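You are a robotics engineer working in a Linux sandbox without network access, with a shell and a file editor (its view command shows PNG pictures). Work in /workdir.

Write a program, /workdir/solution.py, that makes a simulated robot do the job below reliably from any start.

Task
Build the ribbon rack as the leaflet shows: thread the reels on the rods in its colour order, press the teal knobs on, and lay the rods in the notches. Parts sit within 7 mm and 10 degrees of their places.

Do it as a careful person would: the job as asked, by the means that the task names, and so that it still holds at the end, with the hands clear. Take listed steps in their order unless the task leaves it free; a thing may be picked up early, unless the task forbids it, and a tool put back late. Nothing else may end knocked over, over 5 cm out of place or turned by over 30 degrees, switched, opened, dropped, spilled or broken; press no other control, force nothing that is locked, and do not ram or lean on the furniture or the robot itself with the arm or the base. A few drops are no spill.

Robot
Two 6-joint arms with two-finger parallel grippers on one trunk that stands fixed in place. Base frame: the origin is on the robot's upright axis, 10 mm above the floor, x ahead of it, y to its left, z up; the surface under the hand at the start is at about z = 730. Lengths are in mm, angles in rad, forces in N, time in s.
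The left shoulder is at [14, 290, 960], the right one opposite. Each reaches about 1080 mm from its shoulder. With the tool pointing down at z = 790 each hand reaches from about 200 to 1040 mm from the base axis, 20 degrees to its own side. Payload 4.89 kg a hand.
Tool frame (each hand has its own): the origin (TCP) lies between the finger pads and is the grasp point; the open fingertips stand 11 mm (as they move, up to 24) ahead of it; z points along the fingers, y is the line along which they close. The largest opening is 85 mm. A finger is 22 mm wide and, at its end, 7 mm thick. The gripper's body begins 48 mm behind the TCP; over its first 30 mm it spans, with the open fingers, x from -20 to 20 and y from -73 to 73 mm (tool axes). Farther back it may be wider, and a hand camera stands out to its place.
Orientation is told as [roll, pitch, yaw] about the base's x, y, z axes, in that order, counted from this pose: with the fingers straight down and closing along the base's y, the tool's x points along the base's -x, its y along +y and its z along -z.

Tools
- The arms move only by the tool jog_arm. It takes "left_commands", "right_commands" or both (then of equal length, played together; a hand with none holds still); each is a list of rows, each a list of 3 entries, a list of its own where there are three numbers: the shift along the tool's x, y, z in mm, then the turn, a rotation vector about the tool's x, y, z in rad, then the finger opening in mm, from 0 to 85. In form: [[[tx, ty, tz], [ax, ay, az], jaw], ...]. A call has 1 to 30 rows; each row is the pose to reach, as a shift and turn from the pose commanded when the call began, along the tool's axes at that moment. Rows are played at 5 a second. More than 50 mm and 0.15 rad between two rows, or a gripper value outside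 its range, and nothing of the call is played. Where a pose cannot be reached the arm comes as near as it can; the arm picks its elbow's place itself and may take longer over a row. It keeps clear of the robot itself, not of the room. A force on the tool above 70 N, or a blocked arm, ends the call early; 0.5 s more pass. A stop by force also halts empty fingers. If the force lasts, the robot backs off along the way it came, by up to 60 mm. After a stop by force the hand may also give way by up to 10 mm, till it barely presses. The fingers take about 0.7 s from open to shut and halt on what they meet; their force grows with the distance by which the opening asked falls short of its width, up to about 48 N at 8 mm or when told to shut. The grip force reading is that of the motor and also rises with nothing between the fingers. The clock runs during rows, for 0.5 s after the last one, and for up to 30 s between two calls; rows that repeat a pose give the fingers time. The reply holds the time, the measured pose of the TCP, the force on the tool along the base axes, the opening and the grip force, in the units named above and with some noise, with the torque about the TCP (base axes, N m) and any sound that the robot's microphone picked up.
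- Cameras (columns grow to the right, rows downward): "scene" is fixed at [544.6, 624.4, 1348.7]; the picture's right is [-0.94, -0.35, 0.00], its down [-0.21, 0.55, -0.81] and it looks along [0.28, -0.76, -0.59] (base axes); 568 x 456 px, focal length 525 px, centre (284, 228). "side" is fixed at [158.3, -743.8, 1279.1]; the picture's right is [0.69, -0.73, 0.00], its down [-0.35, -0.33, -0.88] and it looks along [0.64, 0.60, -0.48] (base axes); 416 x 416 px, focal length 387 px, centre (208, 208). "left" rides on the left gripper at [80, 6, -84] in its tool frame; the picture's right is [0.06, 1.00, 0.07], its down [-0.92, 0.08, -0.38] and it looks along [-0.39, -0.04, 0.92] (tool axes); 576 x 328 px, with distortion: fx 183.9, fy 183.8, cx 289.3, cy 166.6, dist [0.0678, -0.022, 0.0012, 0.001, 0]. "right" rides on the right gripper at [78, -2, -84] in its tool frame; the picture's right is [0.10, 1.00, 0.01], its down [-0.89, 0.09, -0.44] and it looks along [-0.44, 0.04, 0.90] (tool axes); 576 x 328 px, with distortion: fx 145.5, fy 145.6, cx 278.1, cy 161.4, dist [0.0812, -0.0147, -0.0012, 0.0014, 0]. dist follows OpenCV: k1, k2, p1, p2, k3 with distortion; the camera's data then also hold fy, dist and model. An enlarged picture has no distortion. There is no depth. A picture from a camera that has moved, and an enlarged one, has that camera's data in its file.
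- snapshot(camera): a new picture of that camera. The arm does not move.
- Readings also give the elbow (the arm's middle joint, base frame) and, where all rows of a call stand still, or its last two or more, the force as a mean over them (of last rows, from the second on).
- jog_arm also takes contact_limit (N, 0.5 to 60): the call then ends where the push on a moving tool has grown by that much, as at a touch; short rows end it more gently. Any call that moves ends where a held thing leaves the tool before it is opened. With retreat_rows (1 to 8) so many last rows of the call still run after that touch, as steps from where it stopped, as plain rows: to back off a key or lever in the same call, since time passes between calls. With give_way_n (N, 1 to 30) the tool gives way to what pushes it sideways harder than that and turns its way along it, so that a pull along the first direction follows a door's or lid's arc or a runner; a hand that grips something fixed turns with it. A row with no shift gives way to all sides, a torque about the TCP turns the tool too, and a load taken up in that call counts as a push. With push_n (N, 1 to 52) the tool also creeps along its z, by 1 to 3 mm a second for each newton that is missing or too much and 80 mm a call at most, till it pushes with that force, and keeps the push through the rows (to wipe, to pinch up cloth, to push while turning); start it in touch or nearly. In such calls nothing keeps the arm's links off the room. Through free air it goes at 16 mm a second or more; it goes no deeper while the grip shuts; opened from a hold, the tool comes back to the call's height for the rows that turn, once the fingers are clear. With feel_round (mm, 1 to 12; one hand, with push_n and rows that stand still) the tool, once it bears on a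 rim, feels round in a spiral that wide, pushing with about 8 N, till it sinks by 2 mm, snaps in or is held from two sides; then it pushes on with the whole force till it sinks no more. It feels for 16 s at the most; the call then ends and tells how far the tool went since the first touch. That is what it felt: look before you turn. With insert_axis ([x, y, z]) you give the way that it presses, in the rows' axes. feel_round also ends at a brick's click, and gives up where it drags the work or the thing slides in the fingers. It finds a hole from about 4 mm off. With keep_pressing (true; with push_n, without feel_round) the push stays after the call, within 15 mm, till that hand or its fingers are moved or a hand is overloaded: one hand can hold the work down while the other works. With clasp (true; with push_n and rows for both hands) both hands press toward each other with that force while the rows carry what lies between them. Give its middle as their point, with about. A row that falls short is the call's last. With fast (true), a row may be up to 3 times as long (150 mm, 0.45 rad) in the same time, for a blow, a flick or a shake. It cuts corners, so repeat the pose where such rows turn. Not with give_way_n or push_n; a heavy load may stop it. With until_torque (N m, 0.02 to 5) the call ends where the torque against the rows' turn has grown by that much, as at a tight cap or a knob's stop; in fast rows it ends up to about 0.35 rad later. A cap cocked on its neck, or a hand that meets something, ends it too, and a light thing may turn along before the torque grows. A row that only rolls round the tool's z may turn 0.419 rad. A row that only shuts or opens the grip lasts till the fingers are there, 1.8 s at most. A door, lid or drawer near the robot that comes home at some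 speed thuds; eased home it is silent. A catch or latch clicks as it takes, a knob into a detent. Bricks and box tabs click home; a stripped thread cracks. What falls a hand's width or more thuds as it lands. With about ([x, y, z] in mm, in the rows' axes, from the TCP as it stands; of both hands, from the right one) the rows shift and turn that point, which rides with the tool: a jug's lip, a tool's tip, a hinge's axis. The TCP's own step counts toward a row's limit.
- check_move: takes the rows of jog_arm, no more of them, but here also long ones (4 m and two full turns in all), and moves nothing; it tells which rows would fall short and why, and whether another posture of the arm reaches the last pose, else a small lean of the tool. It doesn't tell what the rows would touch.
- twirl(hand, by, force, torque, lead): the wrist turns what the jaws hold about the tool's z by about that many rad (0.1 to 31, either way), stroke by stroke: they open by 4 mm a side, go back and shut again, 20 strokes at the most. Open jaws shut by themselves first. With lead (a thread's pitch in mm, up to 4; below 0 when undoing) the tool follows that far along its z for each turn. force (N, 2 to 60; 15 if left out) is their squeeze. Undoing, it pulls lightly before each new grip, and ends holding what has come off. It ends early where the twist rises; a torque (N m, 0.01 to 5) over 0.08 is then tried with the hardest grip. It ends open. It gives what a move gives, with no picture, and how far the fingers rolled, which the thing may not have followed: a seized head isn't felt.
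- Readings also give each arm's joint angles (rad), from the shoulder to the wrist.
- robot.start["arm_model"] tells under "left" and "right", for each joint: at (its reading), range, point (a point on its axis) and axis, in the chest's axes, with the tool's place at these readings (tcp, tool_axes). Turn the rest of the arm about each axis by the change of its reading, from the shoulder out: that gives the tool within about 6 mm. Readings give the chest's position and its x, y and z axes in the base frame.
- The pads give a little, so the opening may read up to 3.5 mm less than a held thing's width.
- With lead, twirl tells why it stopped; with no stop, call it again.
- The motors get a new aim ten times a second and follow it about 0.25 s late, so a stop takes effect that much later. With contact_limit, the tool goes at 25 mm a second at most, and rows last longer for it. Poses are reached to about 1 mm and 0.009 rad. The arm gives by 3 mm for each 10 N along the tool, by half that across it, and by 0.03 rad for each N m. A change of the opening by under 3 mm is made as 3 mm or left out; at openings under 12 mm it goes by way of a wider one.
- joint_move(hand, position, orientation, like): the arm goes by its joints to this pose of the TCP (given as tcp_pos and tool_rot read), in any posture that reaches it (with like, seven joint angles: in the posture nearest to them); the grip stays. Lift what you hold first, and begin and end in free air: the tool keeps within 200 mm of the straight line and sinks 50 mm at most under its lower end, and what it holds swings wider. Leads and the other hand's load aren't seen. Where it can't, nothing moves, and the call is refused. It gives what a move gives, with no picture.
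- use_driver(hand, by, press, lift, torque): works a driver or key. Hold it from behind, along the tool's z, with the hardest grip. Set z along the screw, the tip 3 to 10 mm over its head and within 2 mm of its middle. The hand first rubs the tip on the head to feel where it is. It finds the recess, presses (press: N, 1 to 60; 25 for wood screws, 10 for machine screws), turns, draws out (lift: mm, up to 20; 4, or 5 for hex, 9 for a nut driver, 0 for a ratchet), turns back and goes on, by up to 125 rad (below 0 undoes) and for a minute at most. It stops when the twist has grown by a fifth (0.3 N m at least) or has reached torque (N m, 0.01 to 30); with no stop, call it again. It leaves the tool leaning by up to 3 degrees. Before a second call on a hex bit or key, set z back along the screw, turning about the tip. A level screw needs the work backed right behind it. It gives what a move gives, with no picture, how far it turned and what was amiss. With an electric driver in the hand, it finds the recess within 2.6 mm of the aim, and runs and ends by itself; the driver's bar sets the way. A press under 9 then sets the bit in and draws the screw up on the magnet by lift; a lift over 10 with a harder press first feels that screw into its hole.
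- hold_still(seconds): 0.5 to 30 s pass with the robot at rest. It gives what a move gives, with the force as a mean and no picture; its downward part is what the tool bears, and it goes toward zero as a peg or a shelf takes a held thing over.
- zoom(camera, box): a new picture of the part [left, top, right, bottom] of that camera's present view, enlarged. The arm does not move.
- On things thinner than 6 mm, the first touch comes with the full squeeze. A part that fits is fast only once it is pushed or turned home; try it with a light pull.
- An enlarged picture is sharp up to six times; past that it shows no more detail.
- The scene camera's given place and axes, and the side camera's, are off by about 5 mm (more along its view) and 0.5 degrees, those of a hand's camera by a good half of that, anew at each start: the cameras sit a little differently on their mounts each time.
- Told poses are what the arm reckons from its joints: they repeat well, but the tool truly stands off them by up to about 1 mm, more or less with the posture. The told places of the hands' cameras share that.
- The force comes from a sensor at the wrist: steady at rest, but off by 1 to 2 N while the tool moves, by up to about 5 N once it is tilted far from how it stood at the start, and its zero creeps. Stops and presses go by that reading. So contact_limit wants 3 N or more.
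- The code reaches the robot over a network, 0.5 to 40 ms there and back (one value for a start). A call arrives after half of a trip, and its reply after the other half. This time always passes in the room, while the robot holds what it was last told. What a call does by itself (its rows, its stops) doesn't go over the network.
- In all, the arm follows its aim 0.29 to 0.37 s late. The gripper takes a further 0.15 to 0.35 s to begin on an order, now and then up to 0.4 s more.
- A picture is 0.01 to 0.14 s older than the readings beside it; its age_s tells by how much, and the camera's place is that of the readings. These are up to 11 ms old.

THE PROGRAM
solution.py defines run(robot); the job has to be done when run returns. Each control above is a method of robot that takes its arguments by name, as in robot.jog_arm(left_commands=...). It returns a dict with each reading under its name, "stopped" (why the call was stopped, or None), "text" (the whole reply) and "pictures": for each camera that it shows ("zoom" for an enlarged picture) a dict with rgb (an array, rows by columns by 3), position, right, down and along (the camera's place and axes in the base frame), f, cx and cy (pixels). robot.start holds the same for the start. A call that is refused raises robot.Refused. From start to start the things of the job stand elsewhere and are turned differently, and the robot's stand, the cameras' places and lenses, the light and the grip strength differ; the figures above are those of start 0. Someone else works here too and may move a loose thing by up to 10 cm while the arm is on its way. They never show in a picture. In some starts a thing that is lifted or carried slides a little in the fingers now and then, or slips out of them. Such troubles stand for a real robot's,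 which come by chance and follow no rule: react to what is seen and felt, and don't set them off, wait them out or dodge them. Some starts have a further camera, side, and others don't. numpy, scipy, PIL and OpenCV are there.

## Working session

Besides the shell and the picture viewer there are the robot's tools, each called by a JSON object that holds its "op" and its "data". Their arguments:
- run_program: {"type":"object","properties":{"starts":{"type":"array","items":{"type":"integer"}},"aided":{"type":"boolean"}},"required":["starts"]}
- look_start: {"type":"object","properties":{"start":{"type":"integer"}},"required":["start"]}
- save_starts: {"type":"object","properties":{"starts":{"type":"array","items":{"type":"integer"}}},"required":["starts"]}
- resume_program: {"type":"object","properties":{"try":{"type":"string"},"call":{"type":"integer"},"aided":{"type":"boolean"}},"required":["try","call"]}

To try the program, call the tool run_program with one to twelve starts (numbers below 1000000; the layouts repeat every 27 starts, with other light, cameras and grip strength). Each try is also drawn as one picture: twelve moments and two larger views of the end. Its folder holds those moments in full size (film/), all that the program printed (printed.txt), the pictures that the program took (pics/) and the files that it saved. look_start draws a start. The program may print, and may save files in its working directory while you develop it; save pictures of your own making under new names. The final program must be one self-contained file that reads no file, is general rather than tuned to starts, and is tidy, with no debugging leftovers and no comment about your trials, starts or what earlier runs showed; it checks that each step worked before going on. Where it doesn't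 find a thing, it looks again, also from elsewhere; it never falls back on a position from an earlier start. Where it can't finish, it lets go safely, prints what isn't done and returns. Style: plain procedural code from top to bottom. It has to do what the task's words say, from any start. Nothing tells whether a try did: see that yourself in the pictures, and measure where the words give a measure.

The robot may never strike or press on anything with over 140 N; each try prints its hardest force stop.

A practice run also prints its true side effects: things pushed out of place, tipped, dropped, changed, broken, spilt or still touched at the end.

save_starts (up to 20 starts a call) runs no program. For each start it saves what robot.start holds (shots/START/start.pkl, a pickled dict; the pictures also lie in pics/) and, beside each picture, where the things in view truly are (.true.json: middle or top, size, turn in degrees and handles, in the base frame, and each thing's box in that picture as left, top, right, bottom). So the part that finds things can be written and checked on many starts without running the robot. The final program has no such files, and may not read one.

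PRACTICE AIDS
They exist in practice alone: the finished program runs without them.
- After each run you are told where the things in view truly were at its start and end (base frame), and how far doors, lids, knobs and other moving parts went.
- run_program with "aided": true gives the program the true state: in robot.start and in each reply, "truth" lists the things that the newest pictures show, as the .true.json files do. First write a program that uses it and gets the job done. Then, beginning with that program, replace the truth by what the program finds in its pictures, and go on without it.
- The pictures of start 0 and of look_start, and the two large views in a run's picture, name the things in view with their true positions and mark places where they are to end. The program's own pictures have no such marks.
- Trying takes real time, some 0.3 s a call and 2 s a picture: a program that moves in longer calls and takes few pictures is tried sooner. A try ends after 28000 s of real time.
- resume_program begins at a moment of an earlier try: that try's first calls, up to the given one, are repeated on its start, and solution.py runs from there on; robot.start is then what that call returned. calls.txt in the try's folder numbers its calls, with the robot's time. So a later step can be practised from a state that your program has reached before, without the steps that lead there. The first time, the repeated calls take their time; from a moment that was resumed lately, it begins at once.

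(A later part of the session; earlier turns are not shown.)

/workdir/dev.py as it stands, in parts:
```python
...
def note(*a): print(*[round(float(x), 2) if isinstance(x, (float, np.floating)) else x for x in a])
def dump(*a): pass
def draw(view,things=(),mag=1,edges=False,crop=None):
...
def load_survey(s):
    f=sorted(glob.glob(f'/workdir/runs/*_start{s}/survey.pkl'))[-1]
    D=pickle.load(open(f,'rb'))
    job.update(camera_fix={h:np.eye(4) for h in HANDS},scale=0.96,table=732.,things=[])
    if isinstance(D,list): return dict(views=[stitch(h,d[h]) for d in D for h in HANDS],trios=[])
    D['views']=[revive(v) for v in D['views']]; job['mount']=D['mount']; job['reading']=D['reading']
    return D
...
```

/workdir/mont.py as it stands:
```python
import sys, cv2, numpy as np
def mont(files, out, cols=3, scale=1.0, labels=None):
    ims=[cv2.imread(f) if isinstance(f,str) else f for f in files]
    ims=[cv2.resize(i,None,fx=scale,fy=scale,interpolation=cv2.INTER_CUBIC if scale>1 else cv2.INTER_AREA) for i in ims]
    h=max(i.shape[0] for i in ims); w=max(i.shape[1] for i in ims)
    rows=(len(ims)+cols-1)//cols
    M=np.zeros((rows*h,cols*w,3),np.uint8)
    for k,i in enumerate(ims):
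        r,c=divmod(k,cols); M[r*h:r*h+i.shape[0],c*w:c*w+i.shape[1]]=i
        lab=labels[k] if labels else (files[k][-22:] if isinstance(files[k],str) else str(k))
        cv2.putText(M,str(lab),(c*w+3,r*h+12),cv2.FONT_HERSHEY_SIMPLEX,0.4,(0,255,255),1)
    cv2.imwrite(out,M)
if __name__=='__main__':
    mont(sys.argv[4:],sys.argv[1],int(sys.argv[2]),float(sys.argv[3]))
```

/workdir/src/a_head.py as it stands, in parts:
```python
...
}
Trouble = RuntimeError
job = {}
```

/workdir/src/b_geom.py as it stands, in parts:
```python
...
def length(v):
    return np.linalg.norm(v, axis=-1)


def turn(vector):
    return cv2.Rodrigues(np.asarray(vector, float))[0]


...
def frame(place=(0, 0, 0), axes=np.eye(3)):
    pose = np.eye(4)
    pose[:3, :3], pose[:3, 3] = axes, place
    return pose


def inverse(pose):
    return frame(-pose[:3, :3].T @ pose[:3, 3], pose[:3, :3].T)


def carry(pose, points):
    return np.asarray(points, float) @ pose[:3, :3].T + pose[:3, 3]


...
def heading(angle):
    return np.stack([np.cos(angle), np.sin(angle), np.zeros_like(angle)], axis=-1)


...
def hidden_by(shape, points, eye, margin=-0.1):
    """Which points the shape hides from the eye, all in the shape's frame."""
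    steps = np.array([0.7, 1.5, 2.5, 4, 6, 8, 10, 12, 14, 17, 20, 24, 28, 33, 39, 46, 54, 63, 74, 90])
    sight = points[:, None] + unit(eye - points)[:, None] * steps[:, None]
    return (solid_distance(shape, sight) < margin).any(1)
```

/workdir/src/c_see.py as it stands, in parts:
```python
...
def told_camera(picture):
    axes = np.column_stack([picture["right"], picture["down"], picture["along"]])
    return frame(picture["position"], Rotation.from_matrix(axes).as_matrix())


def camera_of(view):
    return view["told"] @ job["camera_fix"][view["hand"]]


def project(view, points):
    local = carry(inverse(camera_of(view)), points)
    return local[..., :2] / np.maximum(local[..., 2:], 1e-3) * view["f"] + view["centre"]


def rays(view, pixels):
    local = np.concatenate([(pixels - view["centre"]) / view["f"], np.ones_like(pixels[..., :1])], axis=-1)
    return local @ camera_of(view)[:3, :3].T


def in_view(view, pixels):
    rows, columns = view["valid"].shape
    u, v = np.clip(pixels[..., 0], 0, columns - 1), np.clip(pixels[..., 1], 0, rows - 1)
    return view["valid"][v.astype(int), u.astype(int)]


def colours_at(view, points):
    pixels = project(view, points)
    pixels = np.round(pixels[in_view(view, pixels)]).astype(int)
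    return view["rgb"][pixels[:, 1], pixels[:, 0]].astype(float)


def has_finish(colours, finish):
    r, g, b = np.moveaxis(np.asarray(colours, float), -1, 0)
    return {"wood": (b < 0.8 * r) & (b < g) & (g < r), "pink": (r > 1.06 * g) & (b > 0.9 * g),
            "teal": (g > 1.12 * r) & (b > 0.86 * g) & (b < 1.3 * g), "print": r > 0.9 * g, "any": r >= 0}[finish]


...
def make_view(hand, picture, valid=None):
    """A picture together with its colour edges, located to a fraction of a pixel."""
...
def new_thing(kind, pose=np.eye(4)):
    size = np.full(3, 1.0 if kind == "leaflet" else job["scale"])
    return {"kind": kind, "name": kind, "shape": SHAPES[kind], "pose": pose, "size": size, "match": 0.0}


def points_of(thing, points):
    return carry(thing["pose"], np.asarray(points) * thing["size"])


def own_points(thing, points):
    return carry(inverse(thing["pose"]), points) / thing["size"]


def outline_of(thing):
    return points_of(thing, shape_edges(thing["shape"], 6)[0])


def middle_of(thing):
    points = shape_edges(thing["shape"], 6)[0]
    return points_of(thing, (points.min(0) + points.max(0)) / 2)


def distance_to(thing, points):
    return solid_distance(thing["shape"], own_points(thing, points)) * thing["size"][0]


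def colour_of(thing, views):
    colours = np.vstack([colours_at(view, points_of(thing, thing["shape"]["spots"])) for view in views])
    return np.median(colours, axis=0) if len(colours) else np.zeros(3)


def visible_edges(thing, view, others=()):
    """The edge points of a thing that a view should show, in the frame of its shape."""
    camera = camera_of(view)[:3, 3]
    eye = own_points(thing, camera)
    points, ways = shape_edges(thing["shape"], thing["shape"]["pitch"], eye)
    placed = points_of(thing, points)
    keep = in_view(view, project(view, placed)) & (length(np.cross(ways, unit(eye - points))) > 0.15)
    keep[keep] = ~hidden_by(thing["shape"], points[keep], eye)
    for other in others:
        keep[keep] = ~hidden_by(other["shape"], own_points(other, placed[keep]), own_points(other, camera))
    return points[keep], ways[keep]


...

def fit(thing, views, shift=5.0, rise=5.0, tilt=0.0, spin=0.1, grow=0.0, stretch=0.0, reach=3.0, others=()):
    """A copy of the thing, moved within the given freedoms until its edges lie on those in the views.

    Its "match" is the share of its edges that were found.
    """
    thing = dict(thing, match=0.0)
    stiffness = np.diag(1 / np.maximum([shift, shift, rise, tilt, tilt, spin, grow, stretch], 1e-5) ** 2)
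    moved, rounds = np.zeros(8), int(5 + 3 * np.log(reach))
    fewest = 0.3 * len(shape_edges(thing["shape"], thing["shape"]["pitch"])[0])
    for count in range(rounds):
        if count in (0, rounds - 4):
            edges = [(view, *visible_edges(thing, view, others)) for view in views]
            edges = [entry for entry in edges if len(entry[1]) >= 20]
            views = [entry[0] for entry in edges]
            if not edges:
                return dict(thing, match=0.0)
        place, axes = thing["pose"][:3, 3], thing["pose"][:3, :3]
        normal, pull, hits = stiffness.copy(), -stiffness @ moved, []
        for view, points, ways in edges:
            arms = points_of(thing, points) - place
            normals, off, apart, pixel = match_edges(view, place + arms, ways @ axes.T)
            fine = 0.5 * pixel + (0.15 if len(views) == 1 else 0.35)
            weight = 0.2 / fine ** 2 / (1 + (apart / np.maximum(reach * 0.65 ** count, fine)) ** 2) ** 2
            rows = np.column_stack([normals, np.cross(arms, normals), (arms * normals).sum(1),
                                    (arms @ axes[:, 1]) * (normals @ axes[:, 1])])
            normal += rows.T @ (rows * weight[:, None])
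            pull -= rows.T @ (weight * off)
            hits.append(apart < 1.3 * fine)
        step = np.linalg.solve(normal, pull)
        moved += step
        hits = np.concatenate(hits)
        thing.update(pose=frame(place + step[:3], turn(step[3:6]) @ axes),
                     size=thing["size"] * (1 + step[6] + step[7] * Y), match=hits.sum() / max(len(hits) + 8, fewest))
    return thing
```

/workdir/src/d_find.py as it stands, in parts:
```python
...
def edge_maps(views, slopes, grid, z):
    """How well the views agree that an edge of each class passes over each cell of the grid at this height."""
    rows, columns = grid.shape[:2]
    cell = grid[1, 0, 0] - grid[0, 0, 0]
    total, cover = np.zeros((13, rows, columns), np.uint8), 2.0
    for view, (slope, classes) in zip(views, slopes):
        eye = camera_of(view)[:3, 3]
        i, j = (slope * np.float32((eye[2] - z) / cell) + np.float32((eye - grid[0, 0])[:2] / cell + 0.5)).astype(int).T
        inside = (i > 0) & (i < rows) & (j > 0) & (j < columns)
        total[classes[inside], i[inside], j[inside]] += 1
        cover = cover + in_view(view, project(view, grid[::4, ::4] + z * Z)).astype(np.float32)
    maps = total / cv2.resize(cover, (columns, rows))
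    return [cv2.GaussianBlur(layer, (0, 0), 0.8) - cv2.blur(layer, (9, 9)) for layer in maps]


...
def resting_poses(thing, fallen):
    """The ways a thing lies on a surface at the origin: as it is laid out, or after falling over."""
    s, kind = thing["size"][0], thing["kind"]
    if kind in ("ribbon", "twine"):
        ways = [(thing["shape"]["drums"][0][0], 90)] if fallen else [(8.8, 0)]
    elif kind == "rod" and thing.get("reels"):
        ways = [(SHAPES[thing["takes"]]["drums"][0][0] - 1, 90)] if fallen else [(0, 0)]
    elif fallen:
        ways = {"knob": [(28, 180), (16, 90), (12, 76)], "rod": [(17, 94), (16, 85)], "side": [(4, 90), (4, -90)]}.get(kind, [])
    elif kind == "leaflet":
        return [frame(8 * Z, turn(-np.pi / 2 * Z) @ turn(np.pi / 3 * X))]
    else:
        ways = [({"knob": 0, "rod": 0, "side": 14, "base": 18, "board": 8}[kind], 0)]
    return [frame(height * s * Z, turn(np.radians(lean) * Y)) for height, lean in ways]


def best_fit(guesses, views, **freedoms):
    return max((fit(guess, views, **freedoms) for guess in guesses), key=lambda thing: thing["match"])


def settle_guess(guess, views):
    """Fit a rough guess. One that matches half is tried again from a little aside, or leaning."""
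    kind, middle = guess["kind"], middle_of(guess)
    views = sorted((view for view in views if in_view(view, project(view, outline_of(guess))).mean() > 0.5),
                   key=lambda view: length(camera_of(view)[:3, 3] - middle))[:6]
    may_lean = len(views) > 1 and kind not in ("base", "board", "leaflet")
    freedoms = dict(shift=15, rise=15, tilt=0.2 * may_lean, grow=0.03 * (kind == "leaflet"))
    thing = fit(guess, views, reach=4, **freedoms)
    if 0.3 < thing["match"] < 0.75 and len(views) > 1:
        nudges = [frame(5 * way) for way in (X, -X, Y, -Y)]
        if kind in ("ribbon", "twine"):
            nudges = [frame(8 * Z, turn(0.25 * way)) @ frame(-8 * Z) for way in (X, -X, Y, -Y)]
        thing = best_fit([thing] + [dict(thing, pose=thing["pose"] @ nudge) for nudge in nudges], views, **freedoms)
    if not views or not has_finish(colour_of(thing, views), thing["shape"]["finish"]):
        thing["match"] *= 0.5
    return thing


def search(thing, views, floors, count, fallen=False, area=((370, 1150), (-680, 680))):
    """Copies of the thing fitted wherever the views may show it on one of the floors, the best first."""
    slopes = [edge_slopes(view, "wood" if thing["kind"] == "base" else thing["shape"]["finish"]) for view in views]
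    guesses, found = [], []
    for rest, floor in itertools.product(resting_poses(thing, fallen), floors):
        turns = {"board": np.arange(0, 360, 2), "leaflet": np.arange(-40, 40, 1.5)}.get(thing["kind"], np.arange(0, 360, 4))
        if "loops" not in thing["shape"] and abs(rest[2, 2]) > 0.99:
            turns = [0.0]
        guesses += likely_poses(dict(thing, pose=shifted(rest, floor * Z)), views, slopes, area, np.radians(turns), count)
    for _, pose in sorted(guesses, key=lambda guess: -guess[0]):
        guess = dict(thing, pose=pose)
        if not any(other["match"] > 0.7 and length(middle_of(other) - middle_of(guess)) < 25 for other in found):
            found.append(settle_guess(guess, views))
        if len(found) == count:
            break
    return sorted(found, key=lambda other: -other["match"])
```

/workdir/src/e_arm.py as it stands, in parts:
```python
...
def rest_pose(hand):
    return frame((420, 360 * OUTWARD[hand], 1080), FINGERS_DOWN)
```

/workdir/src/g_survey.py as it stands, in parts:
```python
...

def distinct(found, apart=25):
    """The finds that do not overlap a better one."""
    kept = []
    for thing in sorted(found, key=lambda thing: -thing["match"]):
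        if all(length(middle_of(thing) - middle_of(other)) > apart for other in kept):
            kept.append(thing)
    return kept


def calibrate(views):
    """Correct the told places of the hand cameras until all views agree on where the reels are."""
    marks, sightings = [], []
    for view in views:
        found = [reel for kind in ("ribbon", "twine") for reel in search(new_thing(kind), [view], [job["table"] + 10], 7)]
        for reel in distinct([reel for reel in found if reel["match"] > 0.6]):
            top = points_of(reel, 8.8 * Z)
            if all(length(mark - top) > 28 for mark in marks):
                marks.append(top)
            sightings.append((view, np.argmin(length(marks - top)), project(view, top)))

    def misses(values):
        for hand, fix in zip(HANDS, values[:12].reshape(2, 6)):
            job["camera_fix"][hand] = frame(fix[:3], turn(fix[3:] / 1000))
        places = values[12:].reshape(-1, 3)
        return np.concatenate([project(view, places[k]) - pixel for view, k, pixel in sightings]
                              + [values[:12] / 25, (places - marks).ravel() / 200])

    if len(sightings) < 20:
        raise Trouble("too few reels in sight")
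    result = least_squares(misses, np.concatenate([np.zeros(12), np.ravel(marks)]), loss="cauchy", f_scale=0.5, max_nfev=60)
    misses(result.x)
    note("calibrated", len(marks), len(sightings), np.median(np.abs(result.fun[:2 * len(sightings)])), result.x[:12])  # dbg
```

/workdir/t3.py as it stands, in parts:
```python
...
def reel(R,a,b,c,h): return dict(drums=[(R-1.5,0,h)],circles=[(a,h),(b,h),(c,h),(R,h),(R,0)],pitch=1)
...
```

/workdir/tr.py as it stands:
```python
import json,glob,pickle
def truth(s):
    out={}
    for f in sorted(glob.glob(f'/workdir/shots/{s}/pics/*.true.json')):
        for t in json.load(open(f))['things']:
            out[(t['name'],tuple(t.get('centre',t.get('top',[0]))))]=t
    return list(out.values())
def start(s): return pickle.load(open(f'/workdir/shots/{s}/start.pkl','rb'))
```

View /workdir/v/a.png

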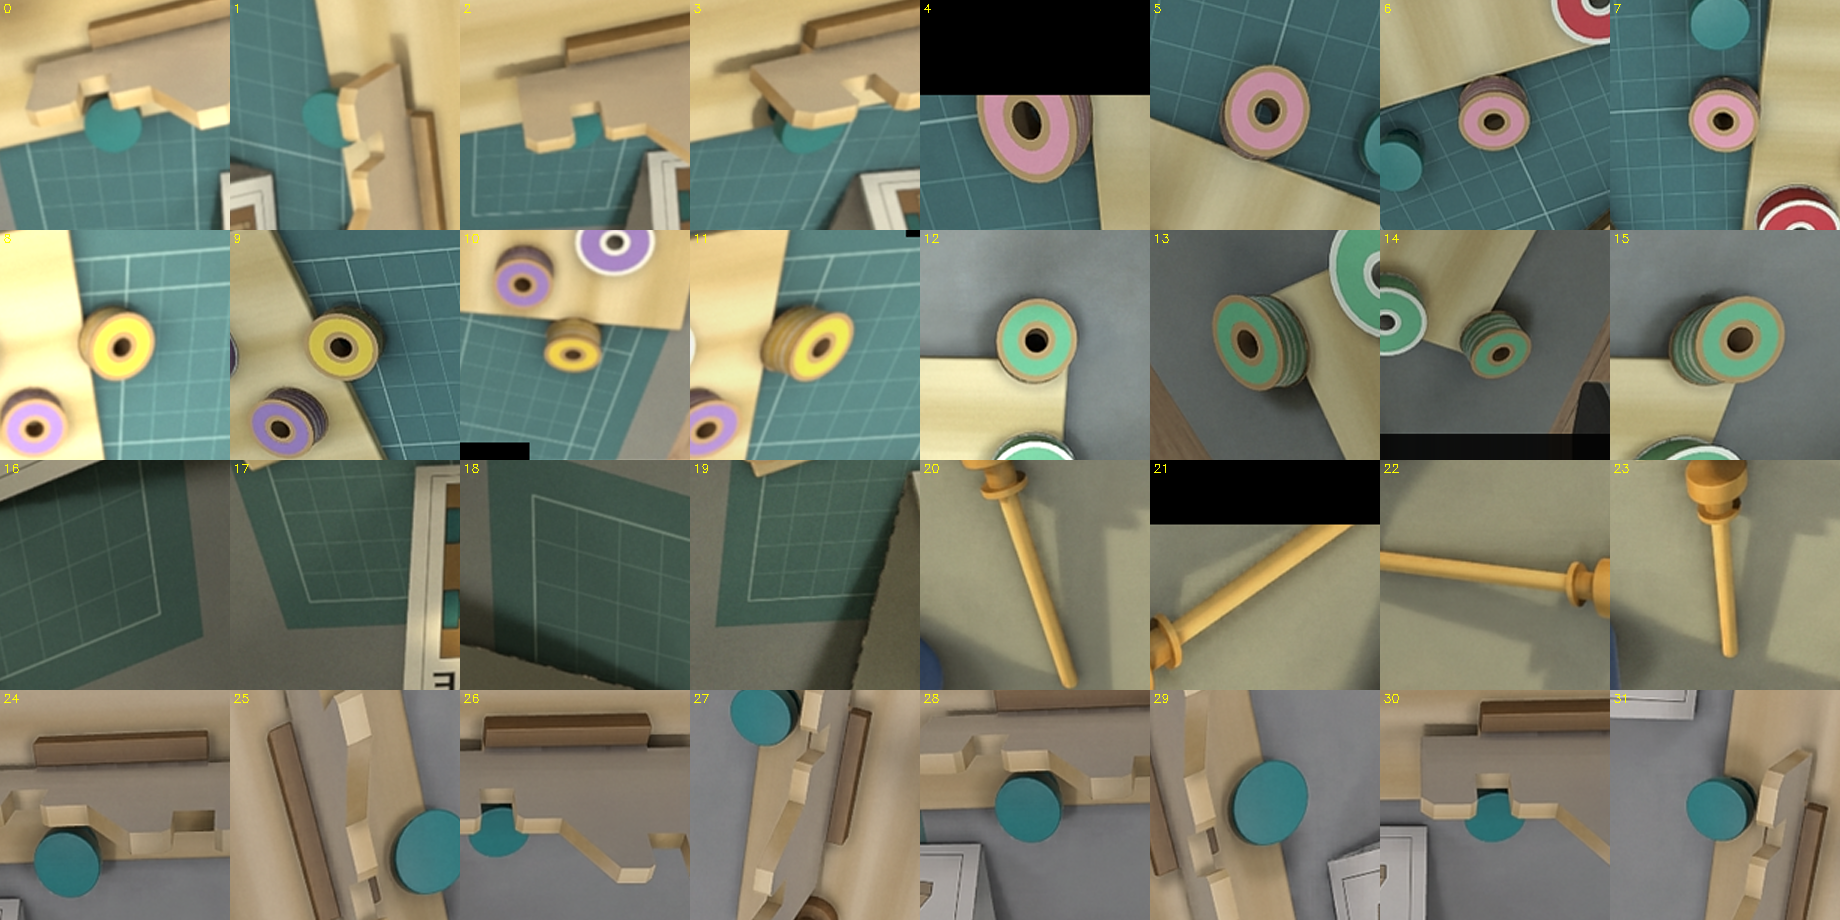

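```bash
cd /workdir && python - <<'E'
s=open('src/c_see.py').read()
s=s.replace('"wood": (b < 0.8 * r) & (b < g) & (g < r)','"wood": (b < 0.88 * r) & (b < g) & (g < 1.03 * r)')
s=s.replace('"teal": (g > 1.12 * r) & (b > 0.86 * g) & (b < 1.3 * g)','"teal": (g > 1.2 * r) & (b > 0.8 * g) & (b < 1.25 * g)')
s=s.replace('"pink": (r > 1.06 * g) & (b > 0.9 * g)','"pink": (r > 1.04 * g) & (b > 0.84 * g)')
s=s.replace('''def colour_of(thing, views):
    colours = np.vstack([colours_at(view, points_of(thing, thing["shape"]["spots"])) for view in views])
    return np.median(colours, axis=0) if len(colours) else np.zeros(3)
''','''def colour_of(thing, views, spots):
    colours = np.vstack([colours_at(view, points_of(thing, spots)) for view in views])
    return np.median(colours, axis=0) if len(colours) else np.zeros(3)


def tint(colour):
    """A colour without its brightness."""
    logs = np.log(np.asarray(colour, float) + 10)
    return logs - logs.mean(-1, keepdims=True)


def reel_tint(reel, views):
    """The tint of a reel's label as it would be in white light, judged against the bare card round its hole."""
    hub = 7.7 * heading(np.arange(25.0)) + 8.8 * Z
    tints = [tint(colour_of(reel, [view], reel["shape"]["spots"])) - tint(colour_of(reel, [view], hub))
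             for view in views if own_points(reel, camera_of(view)[:3, 3])[2] > 30]
    return np.median(tints or [np.zeros(3)], axis=0) + tint(CARD[reel["kind"]])
''')
open('src/c_see.py','w').write(s)

s=open('src/d_find.py').read()
s=s.replace('''    if not views or not has_finish(colour_of(thing, views), thing["shape"]["finish"]):
        thing["match"] *= 0.5
    return thing
''','''    if not views or not has_finish(colour_of(thing, views, thing["shape"]["spots"]), thing["shape"]["finish"]):
        thing["match"] *= 0.5
    elif kind in CARD:
        if own_points(thing, camera_of(views[0])[:3, 3])[2] < 0:
            thing["pose"] = thing["pose"] @ frame(axes=turn(np.pi * X))
        thing["tint"] = reel_tint(thing, views)
    return thing
''').replace('if kind in ("ribbon", "twine"):','if kind in CARD:')
s=s.replace('''    for _, pose in sorted(guesses, key=lambda guess: -guess[0]):
        guess = dict(thing, pose=pose)
        if not any(other["match"] > 0.7 and length(middle_of(other) - middle_of(guess)) < 25 for other in found):
            found.append(settle_guess(guess, views))
''','''    known = [other for other in job["things"] if other["pose"] is not None and other["name"] != thing["name"]]
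    for _, pose in sorted(guesses, key=lambda guess: -guess[0]):
        guess = dict(thing, pose=pose)
        if not any(overlaps(guess, other) for other in known + [other for other in found if other["match"] > 0.75]):
            found.append(settle_guess(guess, views))
''').replace("np.radians(turns), count)","np.radians(turns), count + 12)")
s=s.replace('''def best_fit(''','''def overlaps(thing, other):
    if "board" in (thing["kind"], other["kind"]):
        return thing["kind"] == other["kind"] and length(middle_of(thing) - middle_of(other)) < 200
    return distance_to(other, middle_of(thing)) < -1 or length(middle_of(thing) - middle_of(other)) < 18


def best_fit(''')
open('src/d_find.py','w').write(s)

s=open('src/a_head.py').read()
s=s.replace("Trouble =",'''CARD = {"ribbon": (225, 225, 220), "twine": (215, 175, 115)}
COLOURS = {"red": (200, 50, 55), "pink": (225, 140, 165), "yellow": (230, 195, 60),
           "green": (110, 190, 140), "blue": (100, 150, 205), "purple": (165, 115, 200)}
Trouble =''')
open('src/a_head.py','w').write(s)

s=open('src/g_survey.py').read()
a=s.index("def distinct"); b=s.index("def calibrate")
s=s[:a]+'''def distinct(found, least):
    """The finds that match at least so well and do not overlap a better one."""
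    kept = []
    for thing in sorted(found, key=lambda thing: -thing["match"]):
        if thing["match"] > least and not any(overlaps(thing, other) for other in kept):
            kept.append(thing)
    return kept


'''+s[b:]
s=s.replace('''for kind in ("ribbon", "twine") for reel in''','for kind in CARD for reel in').replace('''distinct([reel for reel in found if reel["match"] > 0.6])''','distinct(found, 0.6)')
s+='''

def measure_kit(views):
    """The size of the kit and the height of the table: roughly from the reels, then exactly from the base."""
    floors = job["table"] + np.array([4, 12, 20])
    reels = distinct([reel for kind in CARD for reel in search(new_thing(kind), views, floors, 4)], 0.45)
    reels = [fit(reel, views, tilt=0.2, grow=0.05) for reel in reels[:6]]
    if not reels:
        raise Trouble("no reel is in sight")
    job["scale"] = np.median([reel["size"][0] for reel in reels])
    floor = np.median([reel["pose"][2, 3] for reel in reels]) - 8.8 * job["scale"]
    base = fit(search(new_thing("base"), views, [floor - 8, floor], 4)[0], views, grow=0.05)
    if base["match"] < 0.55:
        raise Trouble("the base is not in sight")
    job.update(scale=base["size"][0], table=base["pose"][2, 3] - 18 * base["size"][0])
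    note("kit", job["scale"] * 1000, job["table"], base["match"])  # dbg


def colour_gap(found, thing):
    return length(found["tint"] - tint(COLOURS[thing["colour"]])) if "colour" in thing else 0.0


def find_alike(things, views):
    """Give poses to things of one shape: reels by their colours, the others by how well they match."""
    model, found = things[0], []
    floors = [job["table"]] if model["kind"] in ("board", "leaflet") else [job["table"], job["table"] + 8]
    for fallen in (False, True):
        if len(distinct(found, 0.7)) < len(things):
            for size in np.arange(0.91, 1.1, 0.045) if model["kind"] == "leaflet" else [job["scale"]]:
                tried = search(dict(model, size=np.full(3, size)), views, floors, len(things) + 2, fallen)
                found += [other for other in tried if -5 < outline_of(other)[:, 2].min() - job["table"] < 24]
    found = distinct(found, 0.45 if model["kind"] in ("board", "leaflet") else 0.58)
    costs = np.array([[3 * colour_gap(other, thing) ** 2 - other["match"] for thing in things] for other in found])
    for i, j in zip(*linear_sum_assignment(costs.reshape(len(found), len(things)))):
        things[j].update({key: found[i][key] for key in ("pose", "size", "match", "tint") if key in found[i]})


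def take_stock(views):
    """Find again all that is loose."""
    loose = [thing for thing in job["things"] if not thing.get("stays")]
    for thing in loose:
        thing["pose"] = None
    for _, alike in itertools.groupby(loose, key=lambda thing: id(thing["shape"])):
        find_alike(list(alike), views)
    note("stock", [(t["name"], None if t["pose"] is None else round(float(t["match"]), 2)) for t in loose])  # dbg


def list_kit():
    things = [dict(new_thing(kind), name=name) for kind, name in (
        ("base", "base"), ("board", "first board"), ("board", "second board"), ("leaflet", "leaflet"),
        ("side", "first side"), ("side", "second side"), ("rod", "first rod"), ("rod", "second rod"))]
    things += [dict(new_thing(kind), name=f"{colour} {kind} reel", colour=colour) for kind in CARD for colour in COLOURS]
    return things + [dict(new_thing("knob"), name=name) for name in ("first knob", "second knob")]


def depth_points(hand, pictures):
    """Points in space on which two stereo pairs agree, from three pictures taken along the camera's rows."""
    view = make_view(hand, pictures[0])
    first = cv2.cvtColor(view["rgb"], cv2.COLOR_RGB2GRAY)
    pixels = np.stack(np.indices(first.shape)[::-1], axis=-1).astype(float)
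    sight = rays(view, pixels)
    matcher = cv2.StereoSGBM_create(0, 96, 5, P1=200, P2=1200, uniquenessRatio=12, speckleWindowSize=60, speckleRange=1)
    nearness = []
    for picture in pictures[1:]:
        other = dict(view, told=told_camera(picture))
        there = project(other, camera_of(other)[:3, 3] + 1000 * sight).astype(np.float32)
        second = cv2.remap(cv2.cvtColor(picture["rgb"], cv2.COLOR_RGB2GRAY), there, None, cv2.INTER_LINEAR)
        baseline = (inverse(camera_of(view)) @ camera_of(other))[0, 3]
        way = 1 if baseline > 0 else -1
        pair = [np.pad(image[:, ::way], ((0, 0), (96, 0))) for image in (first, second)]
        nearness.append(matcher.compute(*pair)[:, 96:][:, ::way] / 16 / view["f"] / max(abs(baseline), 1))
    rough, fine = nearness
    sure = (fine > 1 / 800) & (np.abs(rough - fine) < 0.06 * fine)
    sure = ndimage.binary_opening(sure, np.ones((5, 5))) & (cv2.blur(np.abs(cv2.Sobel(first, cv2.CV_32F, 1, 0)), (3, 3)) > 14)
    return camera_of(view)[:3, 3] + sight[sure] / fine[sure][:, None]


def map_clutter(points):
    """Keep the points of whatever else stands on the table, and fill in the room under them."""
    height = points[:, 2] - job["table"]
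    cells, counts = np.unique(np.round(points[(height > 30) & (height < 320) & (points[:, 0] > 350)] / 12), axis=0, return_counts=True)
    points = 12 * cells[counts > 5]
    for thing in job["things"]:
        if thing["pose"] is not None:
            points = points[distance_to(thing, points) > 30]
    points = points[cKDTree(points).query_ball_point(points, 26, return_length=True) > 5]
    filled = np.vstack([points - fall * Z for fall in range(0, 320, 12)])
    job["clutter"] = cKDTree(np.unique(filled[filled[:, 2] > job["table"]], axis=0))
'''
open('src/g_survey.py','w').write(s)
E
cat > t8.py <<'E'
from dev import *
for s in map(int,sys.argv[1:]):
    D=load_survey(s); V=D['views']; t=time.time()
    calibrate(V); measure_kit(V); job['things']=list_kit(); 
    _n=note; note=lambda *a:0
    import dev; dev.note=note
    take_stock(V); dev.note=_n; note=_n
    print(s,round(time.time()-t),' '.join(x['kind'][:2]+(':None' if x['pose'] is None else '%d'%(100*x['match'])) for x in job['things']))
    T={x['name']:x for x in truth(s)}
    for x in job['things']:
        if x['name'] in T and x['pose'] is not None and length(x['pose'][:3,3]-T[x['name']]['centre'])>4: print('  WRONG',x['name'],x['pose'][:3,3],T[x['name']]['centre'])
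    P=np.vstack([depth_points(h,p) for h,p in D['trios']]+[np.zeros((0,3))]); map_clutter(P)
    pickle.dump(dict(job,P=P),open(f'v/job{s}.pkl','wb'))
E
(python t8.py 17 2 14 9 > v/o1.txt 2>&1 &  python t8.py 3 13 23 7 0 > v/o2.txt 2>&1; wait; cat v/o1.txt v/o2.txt | grep -v calibrated)
python - <<'E'
from dev import *
J={s:pickle.load(open(f'v/job{s}.pkl','rb')) for s in (17,2,14,9,3,13,23,7,0)}
for kind in CARD:
    for c in COLOURS:
        t=np.array([x['tint'] for j in J.values() for x in j['things'] if x['name']==f'{c} {kind} reel' and 'tint' in x])
        print(kind,c,np.median(t,0),t.std(0),np.round(np.exp(np.median(t,0))*160-10),tint(COLOURS[c]))
ims=[]
for s in (17,2,14,9,3,13,23):
    j=J[s]; im=np.zeros((450,800,3),np.uint8)
    def px(P): return np.clip(((800-P[:,1])/2).astype(int),0,799),np.clip(((1200-P[:,0])/2).astype(int),0,449)
    P=j['P']; P=P[np.abs(P[:,2]-j['table'])<30]; u,v=px(P); im[v,u]=60
    P=j['clutter'].data; P=P[np.argsort(P[:,2])]; u,v=px(P)
    for a,b,h in zip(u,v,P[:,2]-j['table']): cv2.circle(im,(a,b),3,cv2.applyColorMap(np.uint8([[h/320*255]]),cv2.COLORMAP_JET)[0,0].tolist(),-1)
    for x in j['things']:
        if x['pose'] is not None: u,v=px(outline_of(x)); im[v,u]=255
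    ims.append(im)
mont(ims,'v/a.png',2,1,labels=[17,2,14,9,3,13,23])
E
```

```text
kit 946.19 733.33 0.96
17 36 ba97 bo76 bo66 le59 si86 si84 ro90 ro89 ri88 ri95 ri86 ri91 ri89 ri92 tw91 tw80 tw82 tw90 tw67 tw85 kn93 kn91
kit 1003.41 745.07 0.99
2 34 ba98 bo63 bo60 le70 si88 si84 ro91 ro90 ri91 ri94 ri63 ri86 ri94 ri91 tw94 tw85 tw82 tw94 tw77 tw90 kn93 kn89
kit 990.47 735.28 0.96
14 31 ba97 bo76 bo64 le67 si85 si84 ro91 ro85 ri93 ri92 ri92 ri90 ri82 ri91 tw:None tw84 tw67 tw88 tw85 tw72 kn86 kn:None
kit 953.99 733.43 0.97
9 26 ba97 bo71 bo70 le89 si85 si80 ro84 ro83 ri88 ri90 ri87 ri93 ri90 ri86 tw88 tw68 tw82 tw87 tw90 tw74 kn87 kn83
kit 930.97 738.06 0.95
3 29 ba94 bo82 bo77 le73 si86 si81 ro87 ro87 ri90 ri97 ri91 ri96 ri90 ri97 tw89 tw82 tw85 tw92 tw84 tw88 kn95 kn91
kit 978.52 730.61 0.89
13 29 ba92 bo66 bo62 le60 si90 si84 ro88 ro70 ri87 ri88 ri85 ri86 ri89 ri89 tw91 tw79 tw70 tw86 tw86 tw77 kn91 kn80
kit 997.98 735.89 0.96
23 35 ba95 bo71 bo70 le71 si83 si:None ro84 ro81 ri89 ri90 ri84 ri96 ri90 ri93 tw91 tw81 tw85 tw91 tw81 tw90 kn72 kn64
kit 978.94 743.02 0.96
7 27 ba95 bo67 bo62 le77 si86 si83 ro92 ro83 ri92 ri92 ri88 ri78 ri94 ri95 tw93 tw94 tw85 tw87 tw79 tw95 kn92 kn91
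kit 960.68 730.05 0.97
0 23 ba97 bo69 bo66 le72 si85 si84 ro90 ro89 ri87 ri95 ri78 ri93 ri86 ri92 tw82 tw87 tw92 tw97 tw94 tw92 kn89 kn82
ribbon red [ 0.6  -0.34 -0.23] [0.04 0.04 0.06] [280. 104. 118.] [ 0.81 -0.44 -0.36]
ribbon pink [ 0.18 -0.15 -0.02] [0.02 0.02 0.01] [181. 128. 147.] [ 0.25 -0.2  -0.05]
ribbon yellow [ 0.34  0.24 -0.59] [0.04 0.03 0.07] [215. 194.  79.] [ 0.46  0.31 -0.77]
ribbon green [-0.22  0.21  0.01] [0.03 0.02 0.03] [119. 187. 151.] [-0.24  0.27 -0.02]
ribbon blue [-0.31  0.04  0.28] [0.03 0.01 0.03] [107. 156. 202.] [-0.35  0.03  0.32]
ribbon purple [-0.01 -0.19  0.2 ] [0.03 0.02 0.04] [149. 122. 185.] [ 0.05 -0.29  0.23]
twine red [ 0.65 -0.3  -0.32] [0.03 0.04 0.05] [296. 109. 107.] [ 0.81 -0.44 -0.36]
twine pink [ 0.23 -0.11 -0.12] [0.03 0.01 0.02] [191. 134. 132.] [ 0.25 -0.2  -0.05]
twine yellow [ 0.38  0.26 -0.65] [0.03 0.02 0.05] [225. 199.  74.] [ 0.46  0.31 -0.77]
twine green [-0.17  0.24 -0.07] [0.03 0.02 0.03] [125. 193. 139.] [-0.24  0.27 -0.02]
twine blue [-0.25  0.08  0.19] [0.04 0.02 0.05] [115. 163. 184.] [-0.35  0.03  0.32]
twine purple [ 0.05 -0.15  0.12] [0.02 0.02 0.04] [157. 127. 170.] [ 0.05 -0.29  0.23]
```

View /workdir/v/a.png

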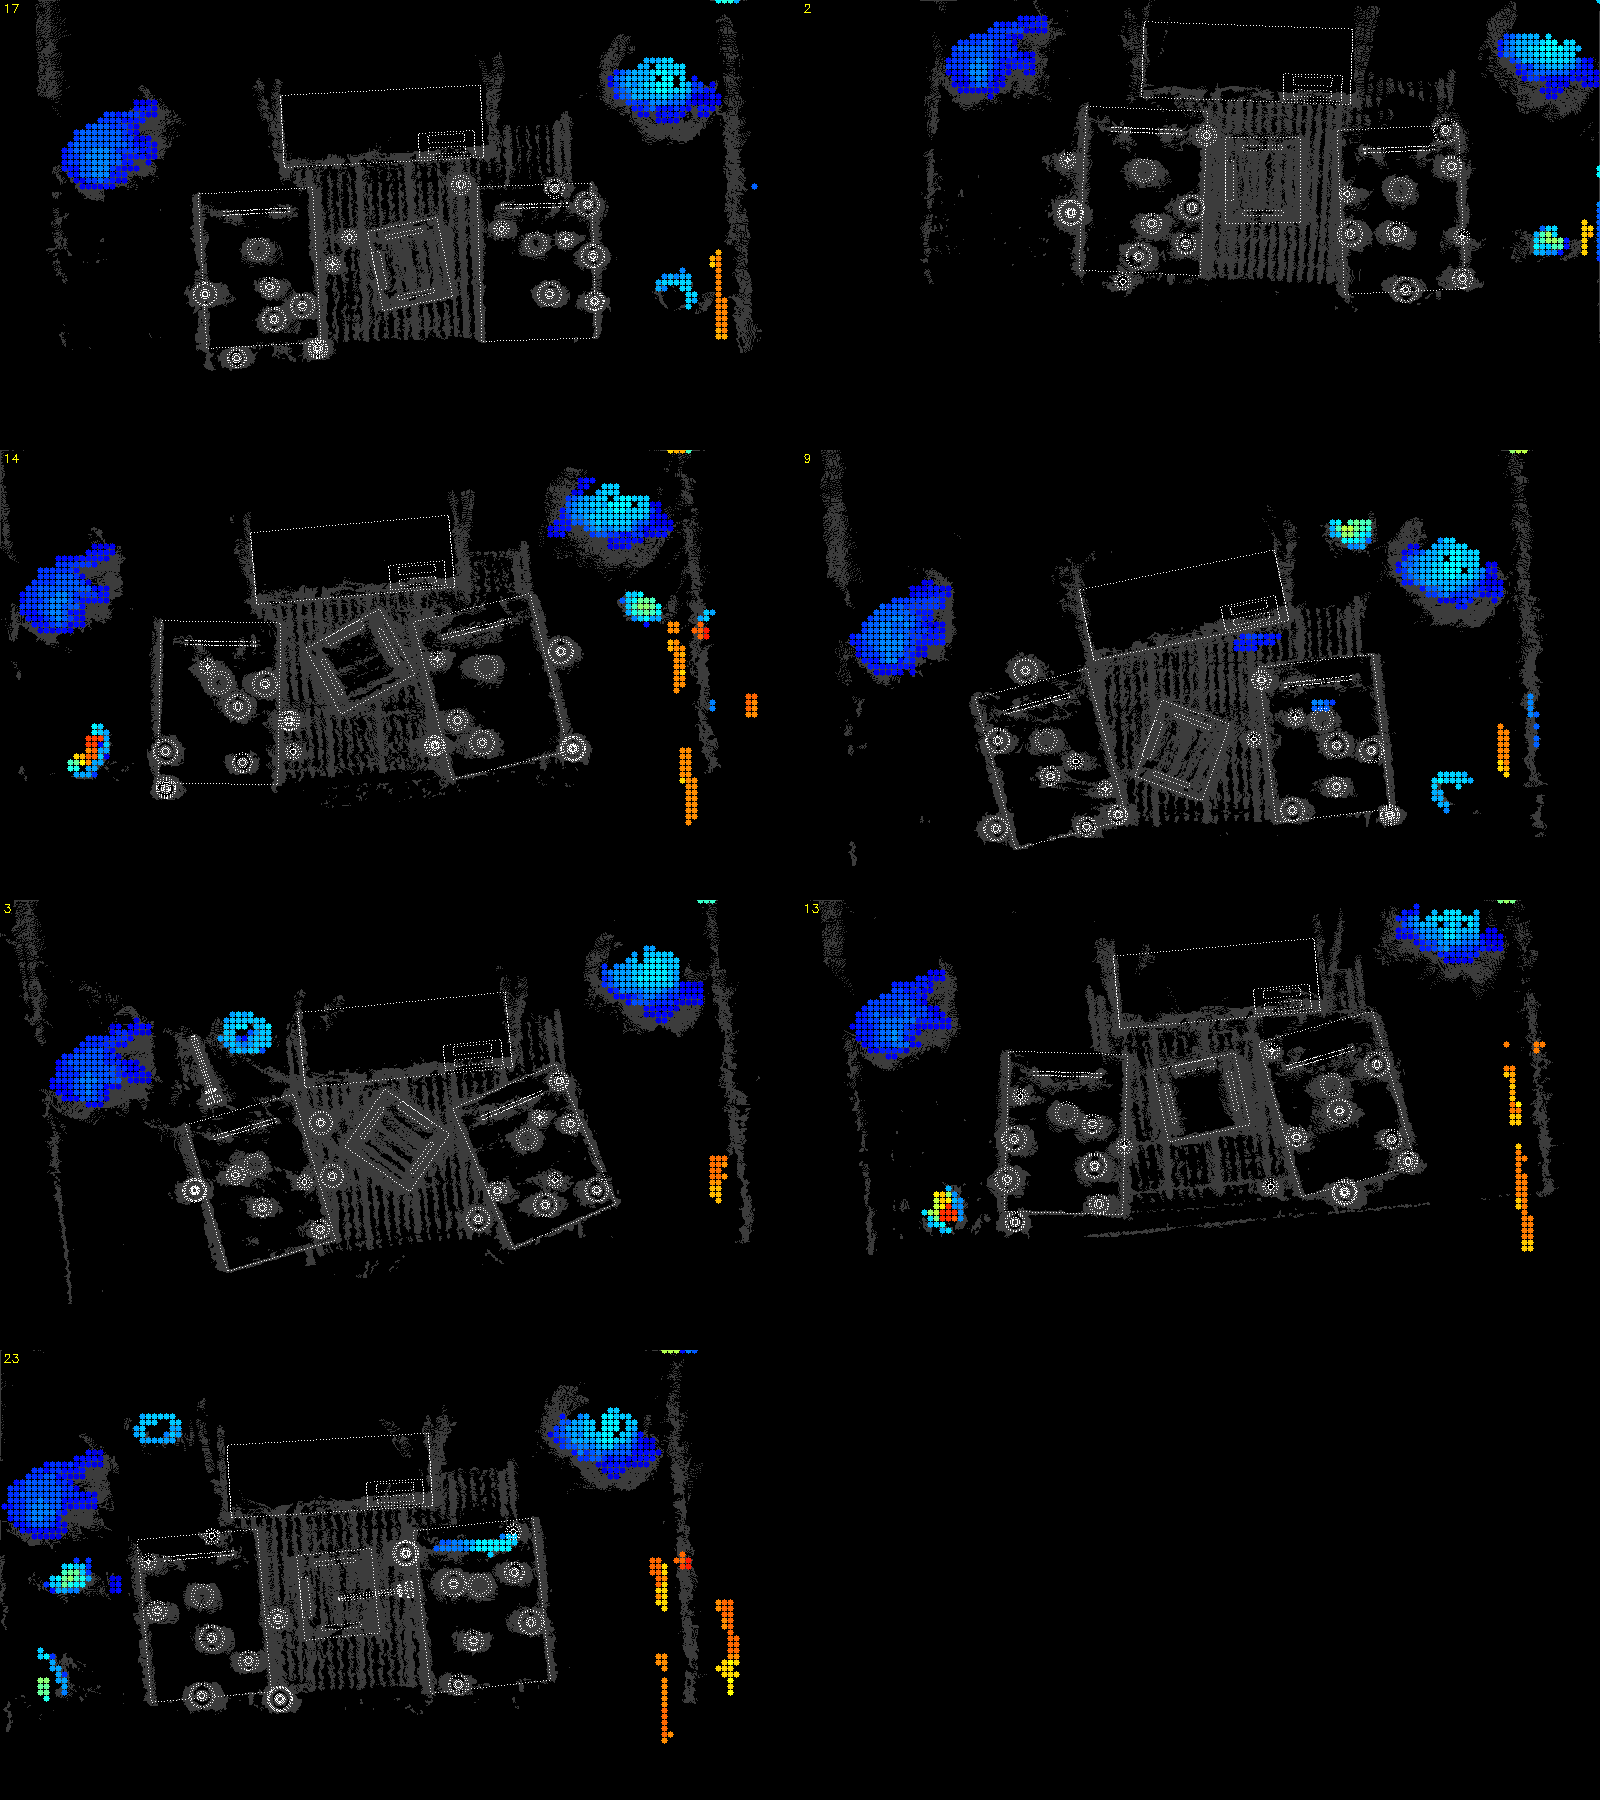

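```bash
cd /workdir && python - <<'E'
s=open('src/a_head.py').read()
a=s.index("CARD ="); b=s.index("Trouble =")
s=s[:a]+'''CARD = {"ribbon": (225, 225, 220), "twine": (215, 179, 134)}
COLOURS = {"red": (224, 81, 92), "pink": (230, 163, 187), "yellow": (230, 207, 84),
           "green": (127, 200, 162), "blue": (114, 167, 216), "purple": (170, 139, 210)}
'''+s[b:]
open('src/a_head.py','w').write(s)
E
sed -i 's/frame((420, 360 \* OUTWARD/frame((420, 330 * OUTWARD/' src/e_arm.py
python - <<'E'
from dev import *
import dev
def tr(f):
    def g(guess,views):
        r=f(guess,views); print('   ',middle_of(guess),np.degrees(np.arctan2(guess['pose'][1,0],guess['pose'][0,0])).round(),'->',middle_of(r),round(r['match'],2),r['pose'][:3,2],colour_of(r,views,r['shape']['spots'])); return r
    return g
dev.settle_guess=tr(settle_guess)
for s,name in ((23,'second side'),(14,'red twine reel')):
    V=load_survey(s)['views']; job.update(pickle.load(open(f'v/job{s}.pkl','rb')))
    x=[t for t in job['things'] if t['name']==name][0]
    search(x,V,[job['table'],job['table']+8],6)
    if s==14:
        p=np.array([869,-83,752.]); vs=sorted([v for v in V if in_view(v,project(v,p))],key=lambda v:length(camera_of(v)[:3,3]-p))[:8]
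        mont([draw(v,[],1.5,False,(p,230)) for v in vs],'v/a.png',8,1)
E
```

```text
    [460.    52.   788.43] 0.0 -> [454.79  47.96 800.58] 0.51 [-0.02 -0.    1.  ] [70.5 55.  39. ]
    [460.    73.   788.43] 0.0 -> [454.85  71.13 787.68] 0.49 [-0.01 -0.01  1.  ] [70. 57. 38.]
    [460.    52.   796.43] 0.0 -> [454.66  49.4  804.29] 0.51 [-0.02  0.04  1.  ] [70.  54.5 38.5]
    [460.    34.   788.43] 0.0 -> [455.85  15.9  794.  ] 0.63 [-0.   -0.17  0.99] [95. 75. 50.]
    [463.   -38.   788.43] 0.0 -> [458.7  -44.65 795.9 ] 0.46 [-0.03 -0.05  1.  ] [84.  69.5 52.5]
    [457.    79.   796.43] 0.0 -> [451.05  78.95 793.41] 0.41 [ 0.03 -0.02  1.  ] [66. 52. 36.]
    [870. -82. 752.] 0.0 -> [868.67 -82.7  752.76] 0.39 [ 0.   -0.01  1.  ] [196.5 164.  126. ]
    [732. 358. 752.] 0.0 -> [730.43 359.51 754.63] 0.4 [-0.04 -0.15  0.99] [159. 149. 112.]
    [732. 364. 744.] 0.0 -> [729.78 364.3  742.76] 0.4 [0.32 0.02 0.95] [165. 154. 117.]
    [ 762. -172.  752.] 0.0 -> [ 762.31 -172.26  752.88] 0.37 [ 0.   -0.02  1.  ] [196.5 167.  117.5]
    [ 770. -176.  744.] 0.0 -> [ 770.88 -173.44  744.1 ] 0.36 [-0.01 -0.27  0.96] [204.  173.  116.5]
    [766. 386. 744.] 0.0 -> [765.21 384.79 743.84] 0.37 [0.12 0.09 0.99] [127. 106.  70.]
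```

View /workdir/v/a.png

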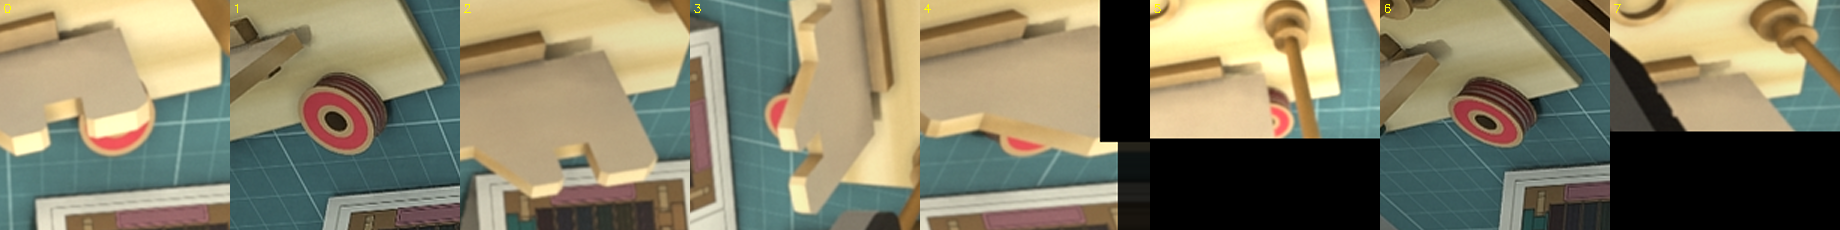

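```bash
cd /workdir && python - <<'E'
s=open('src/c_see.py').read()
s=s.replace("def visible_edges(thing, view, others=()):","def visible_edges(thing, view):")
s=s.replace('''    camera = camera_of(view)[:3, 3]
    eye = own_points(thing, camera)
''','''    eye = own_points(thing, camera_of(view)[:3, 3])
''')
s=s.replace('''    placed = points_of(thing, points)
    keep = in_view(view, project(view, placed)) &''','''    keep = in_view(view, project(view, points_of(thing, points))) &''')
s=s.replace('''    for other in others:
        keep[keep] = ~hidden_by(other["shape"], own_points(other, placed[keep]), own_points(other, camera))
''','')
s=s.replace("grow=0.0, stretch=0.0, reach=3.0, others=()):","grow=0.0, reach=3.0):").replace("spin, grow, stretch]","spin, grow]").replace("np.zeros(8)","np.zeros(7)")
s=s.replace("visible_edges(thing, view, others)","visible_edges(thing, view)")
s=s.replace('''(arms * normals).sum(1),
                                    (arms @ axes[:, 1]) * (normals @ axes[:, 1])])''','''(arms * normals).sum(1)])''').replace("(1 + step[6] + step[7] * Y)","(1 + step[6])")
s=s.replace('''def colour_of(''','''def without(view, things):
    """The view less the parts that these things cover."""
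    valid = view["valid"].astype(np.uint8)
    for thing in things:
        if thing["pose"] is not None:
            points = outline_of(thing)
            points = points[carry(inverse(camera_of(view)), points)[:, 2] > 20]
            if len(points):
                cv2.fillConvexPoly(valid, cv2.convexHull(project(view, points).astype(np.int32)), 0)
    return dict(view, valid=valid > 0)


def colour_of(''')
open('src/c_see.py','w').write(s)
s=open('src/d_find.py').read()
s=s.replace("- cv2.blur(layer, (9, 9))","- 1.7 * cv2.blur(layer, (15, 15))")
open('src/d_find.py','w').write(s)
s=open('src/g_survey.py').read()
s=s.replace('''        find_alike(list(alike), views)
''','''        alike = list(alike)
        find_alike(alike, views)
        if alike[0]["kind"] in ("side", "rod"):
            views = [without(view, alike) for view in views]
''')
s=s.replace('''            points = points[distance_to(thing, points) > 30]
''','''            beneath = np.minimum(points, [np.inf, np.inf, job["table"] + 4]) if thing["kind"] == "board" else points
            points = points[distance_to(thing, beneath) > (5 if thing["kind"] == "board" else 40)]
''')
open('src/g_survey.py','w').write(s)
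E
(python t8.py 17 2 14 9 > v/o1.txt 2>&1 &  python t8.py 3 13 23 7 0 > v/o2.txt 2>&1; wait; cat v/o1.txt v/o2.txt | grep -v 'calibrated\|^kit')
```

```text
17 37 ba97 bo77 bo67 le60 si:None si:None ro89 ro88 ri89 ri95 ri89 ri91 ri89 ri92 tw91 tw80 tw81 tw90 tw67 tw86 kn92 kn89
2 35 ba98 bo63 bo60 le:None si88 si:None ro91 ro90 ri91 ri94 ri90 ri86 ri94 ri91 tw94 tw85 tw82 tw94 tw77 tw90 kn93 kn89
14 31 ba97 bo76 bo64 le67 si:None si:None ro92 ro85 ri93 ri92 ri92 ri90 ri82 ri91 tw66 tw84 tw67 tw88 tw85 tw72 kn86 kn:None
  WRONG red twine reel [648.78 614.68 764.55] [869.0, -83.0, 752.0]
9 27 ba97 bo71 bo70 le89 si:None si:None ro84 ro83 ri88 ri90 ri87 ri93 ri90 ri86 tw88 tw68 tw82 tw87 tw90 tw81 kn87 kn83
3 33 ba94 bo82 bo77 le61 si:None si:None ro87 ro87 ri90 ri97 ri91 ri96 ri90 ri97 tw89 tw82 tw85 tw92 tw84 tw88 kn95 kn91
13 28 ba92 bo66 bo62 le:None si90 si84 ro88 ro:None ri87 ri88 ri85 ri86 ri89 ri89 tw91 tw79 tw70 tw86 tw86 tw77 kn91 kn80
23 38 ba95 bo71 bo70 le71 si:None si:None ro84 ro81 ri89 ri90 ri84 ri96 ri90 ri93 tw91 tw81 tw85 tw91 tw81 tw90 kn71 kn64
7 27 ba95 bo67 bo62 le:None si:None si:None ro92 ro84 ri92 ri92 ri94 ri79 ri94 ri95 tw93 tw94 tw85 tw87 tw79 tw95 kn92 kn91
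0 25 ba97 bo69 bo66 le88 si85 si84 ro90 ro:None ri87 ri95 ri78 ri93 ri86 ri92 tw95 tw88 tw92 tw97 tw94 tw92 kn89 kn82
```

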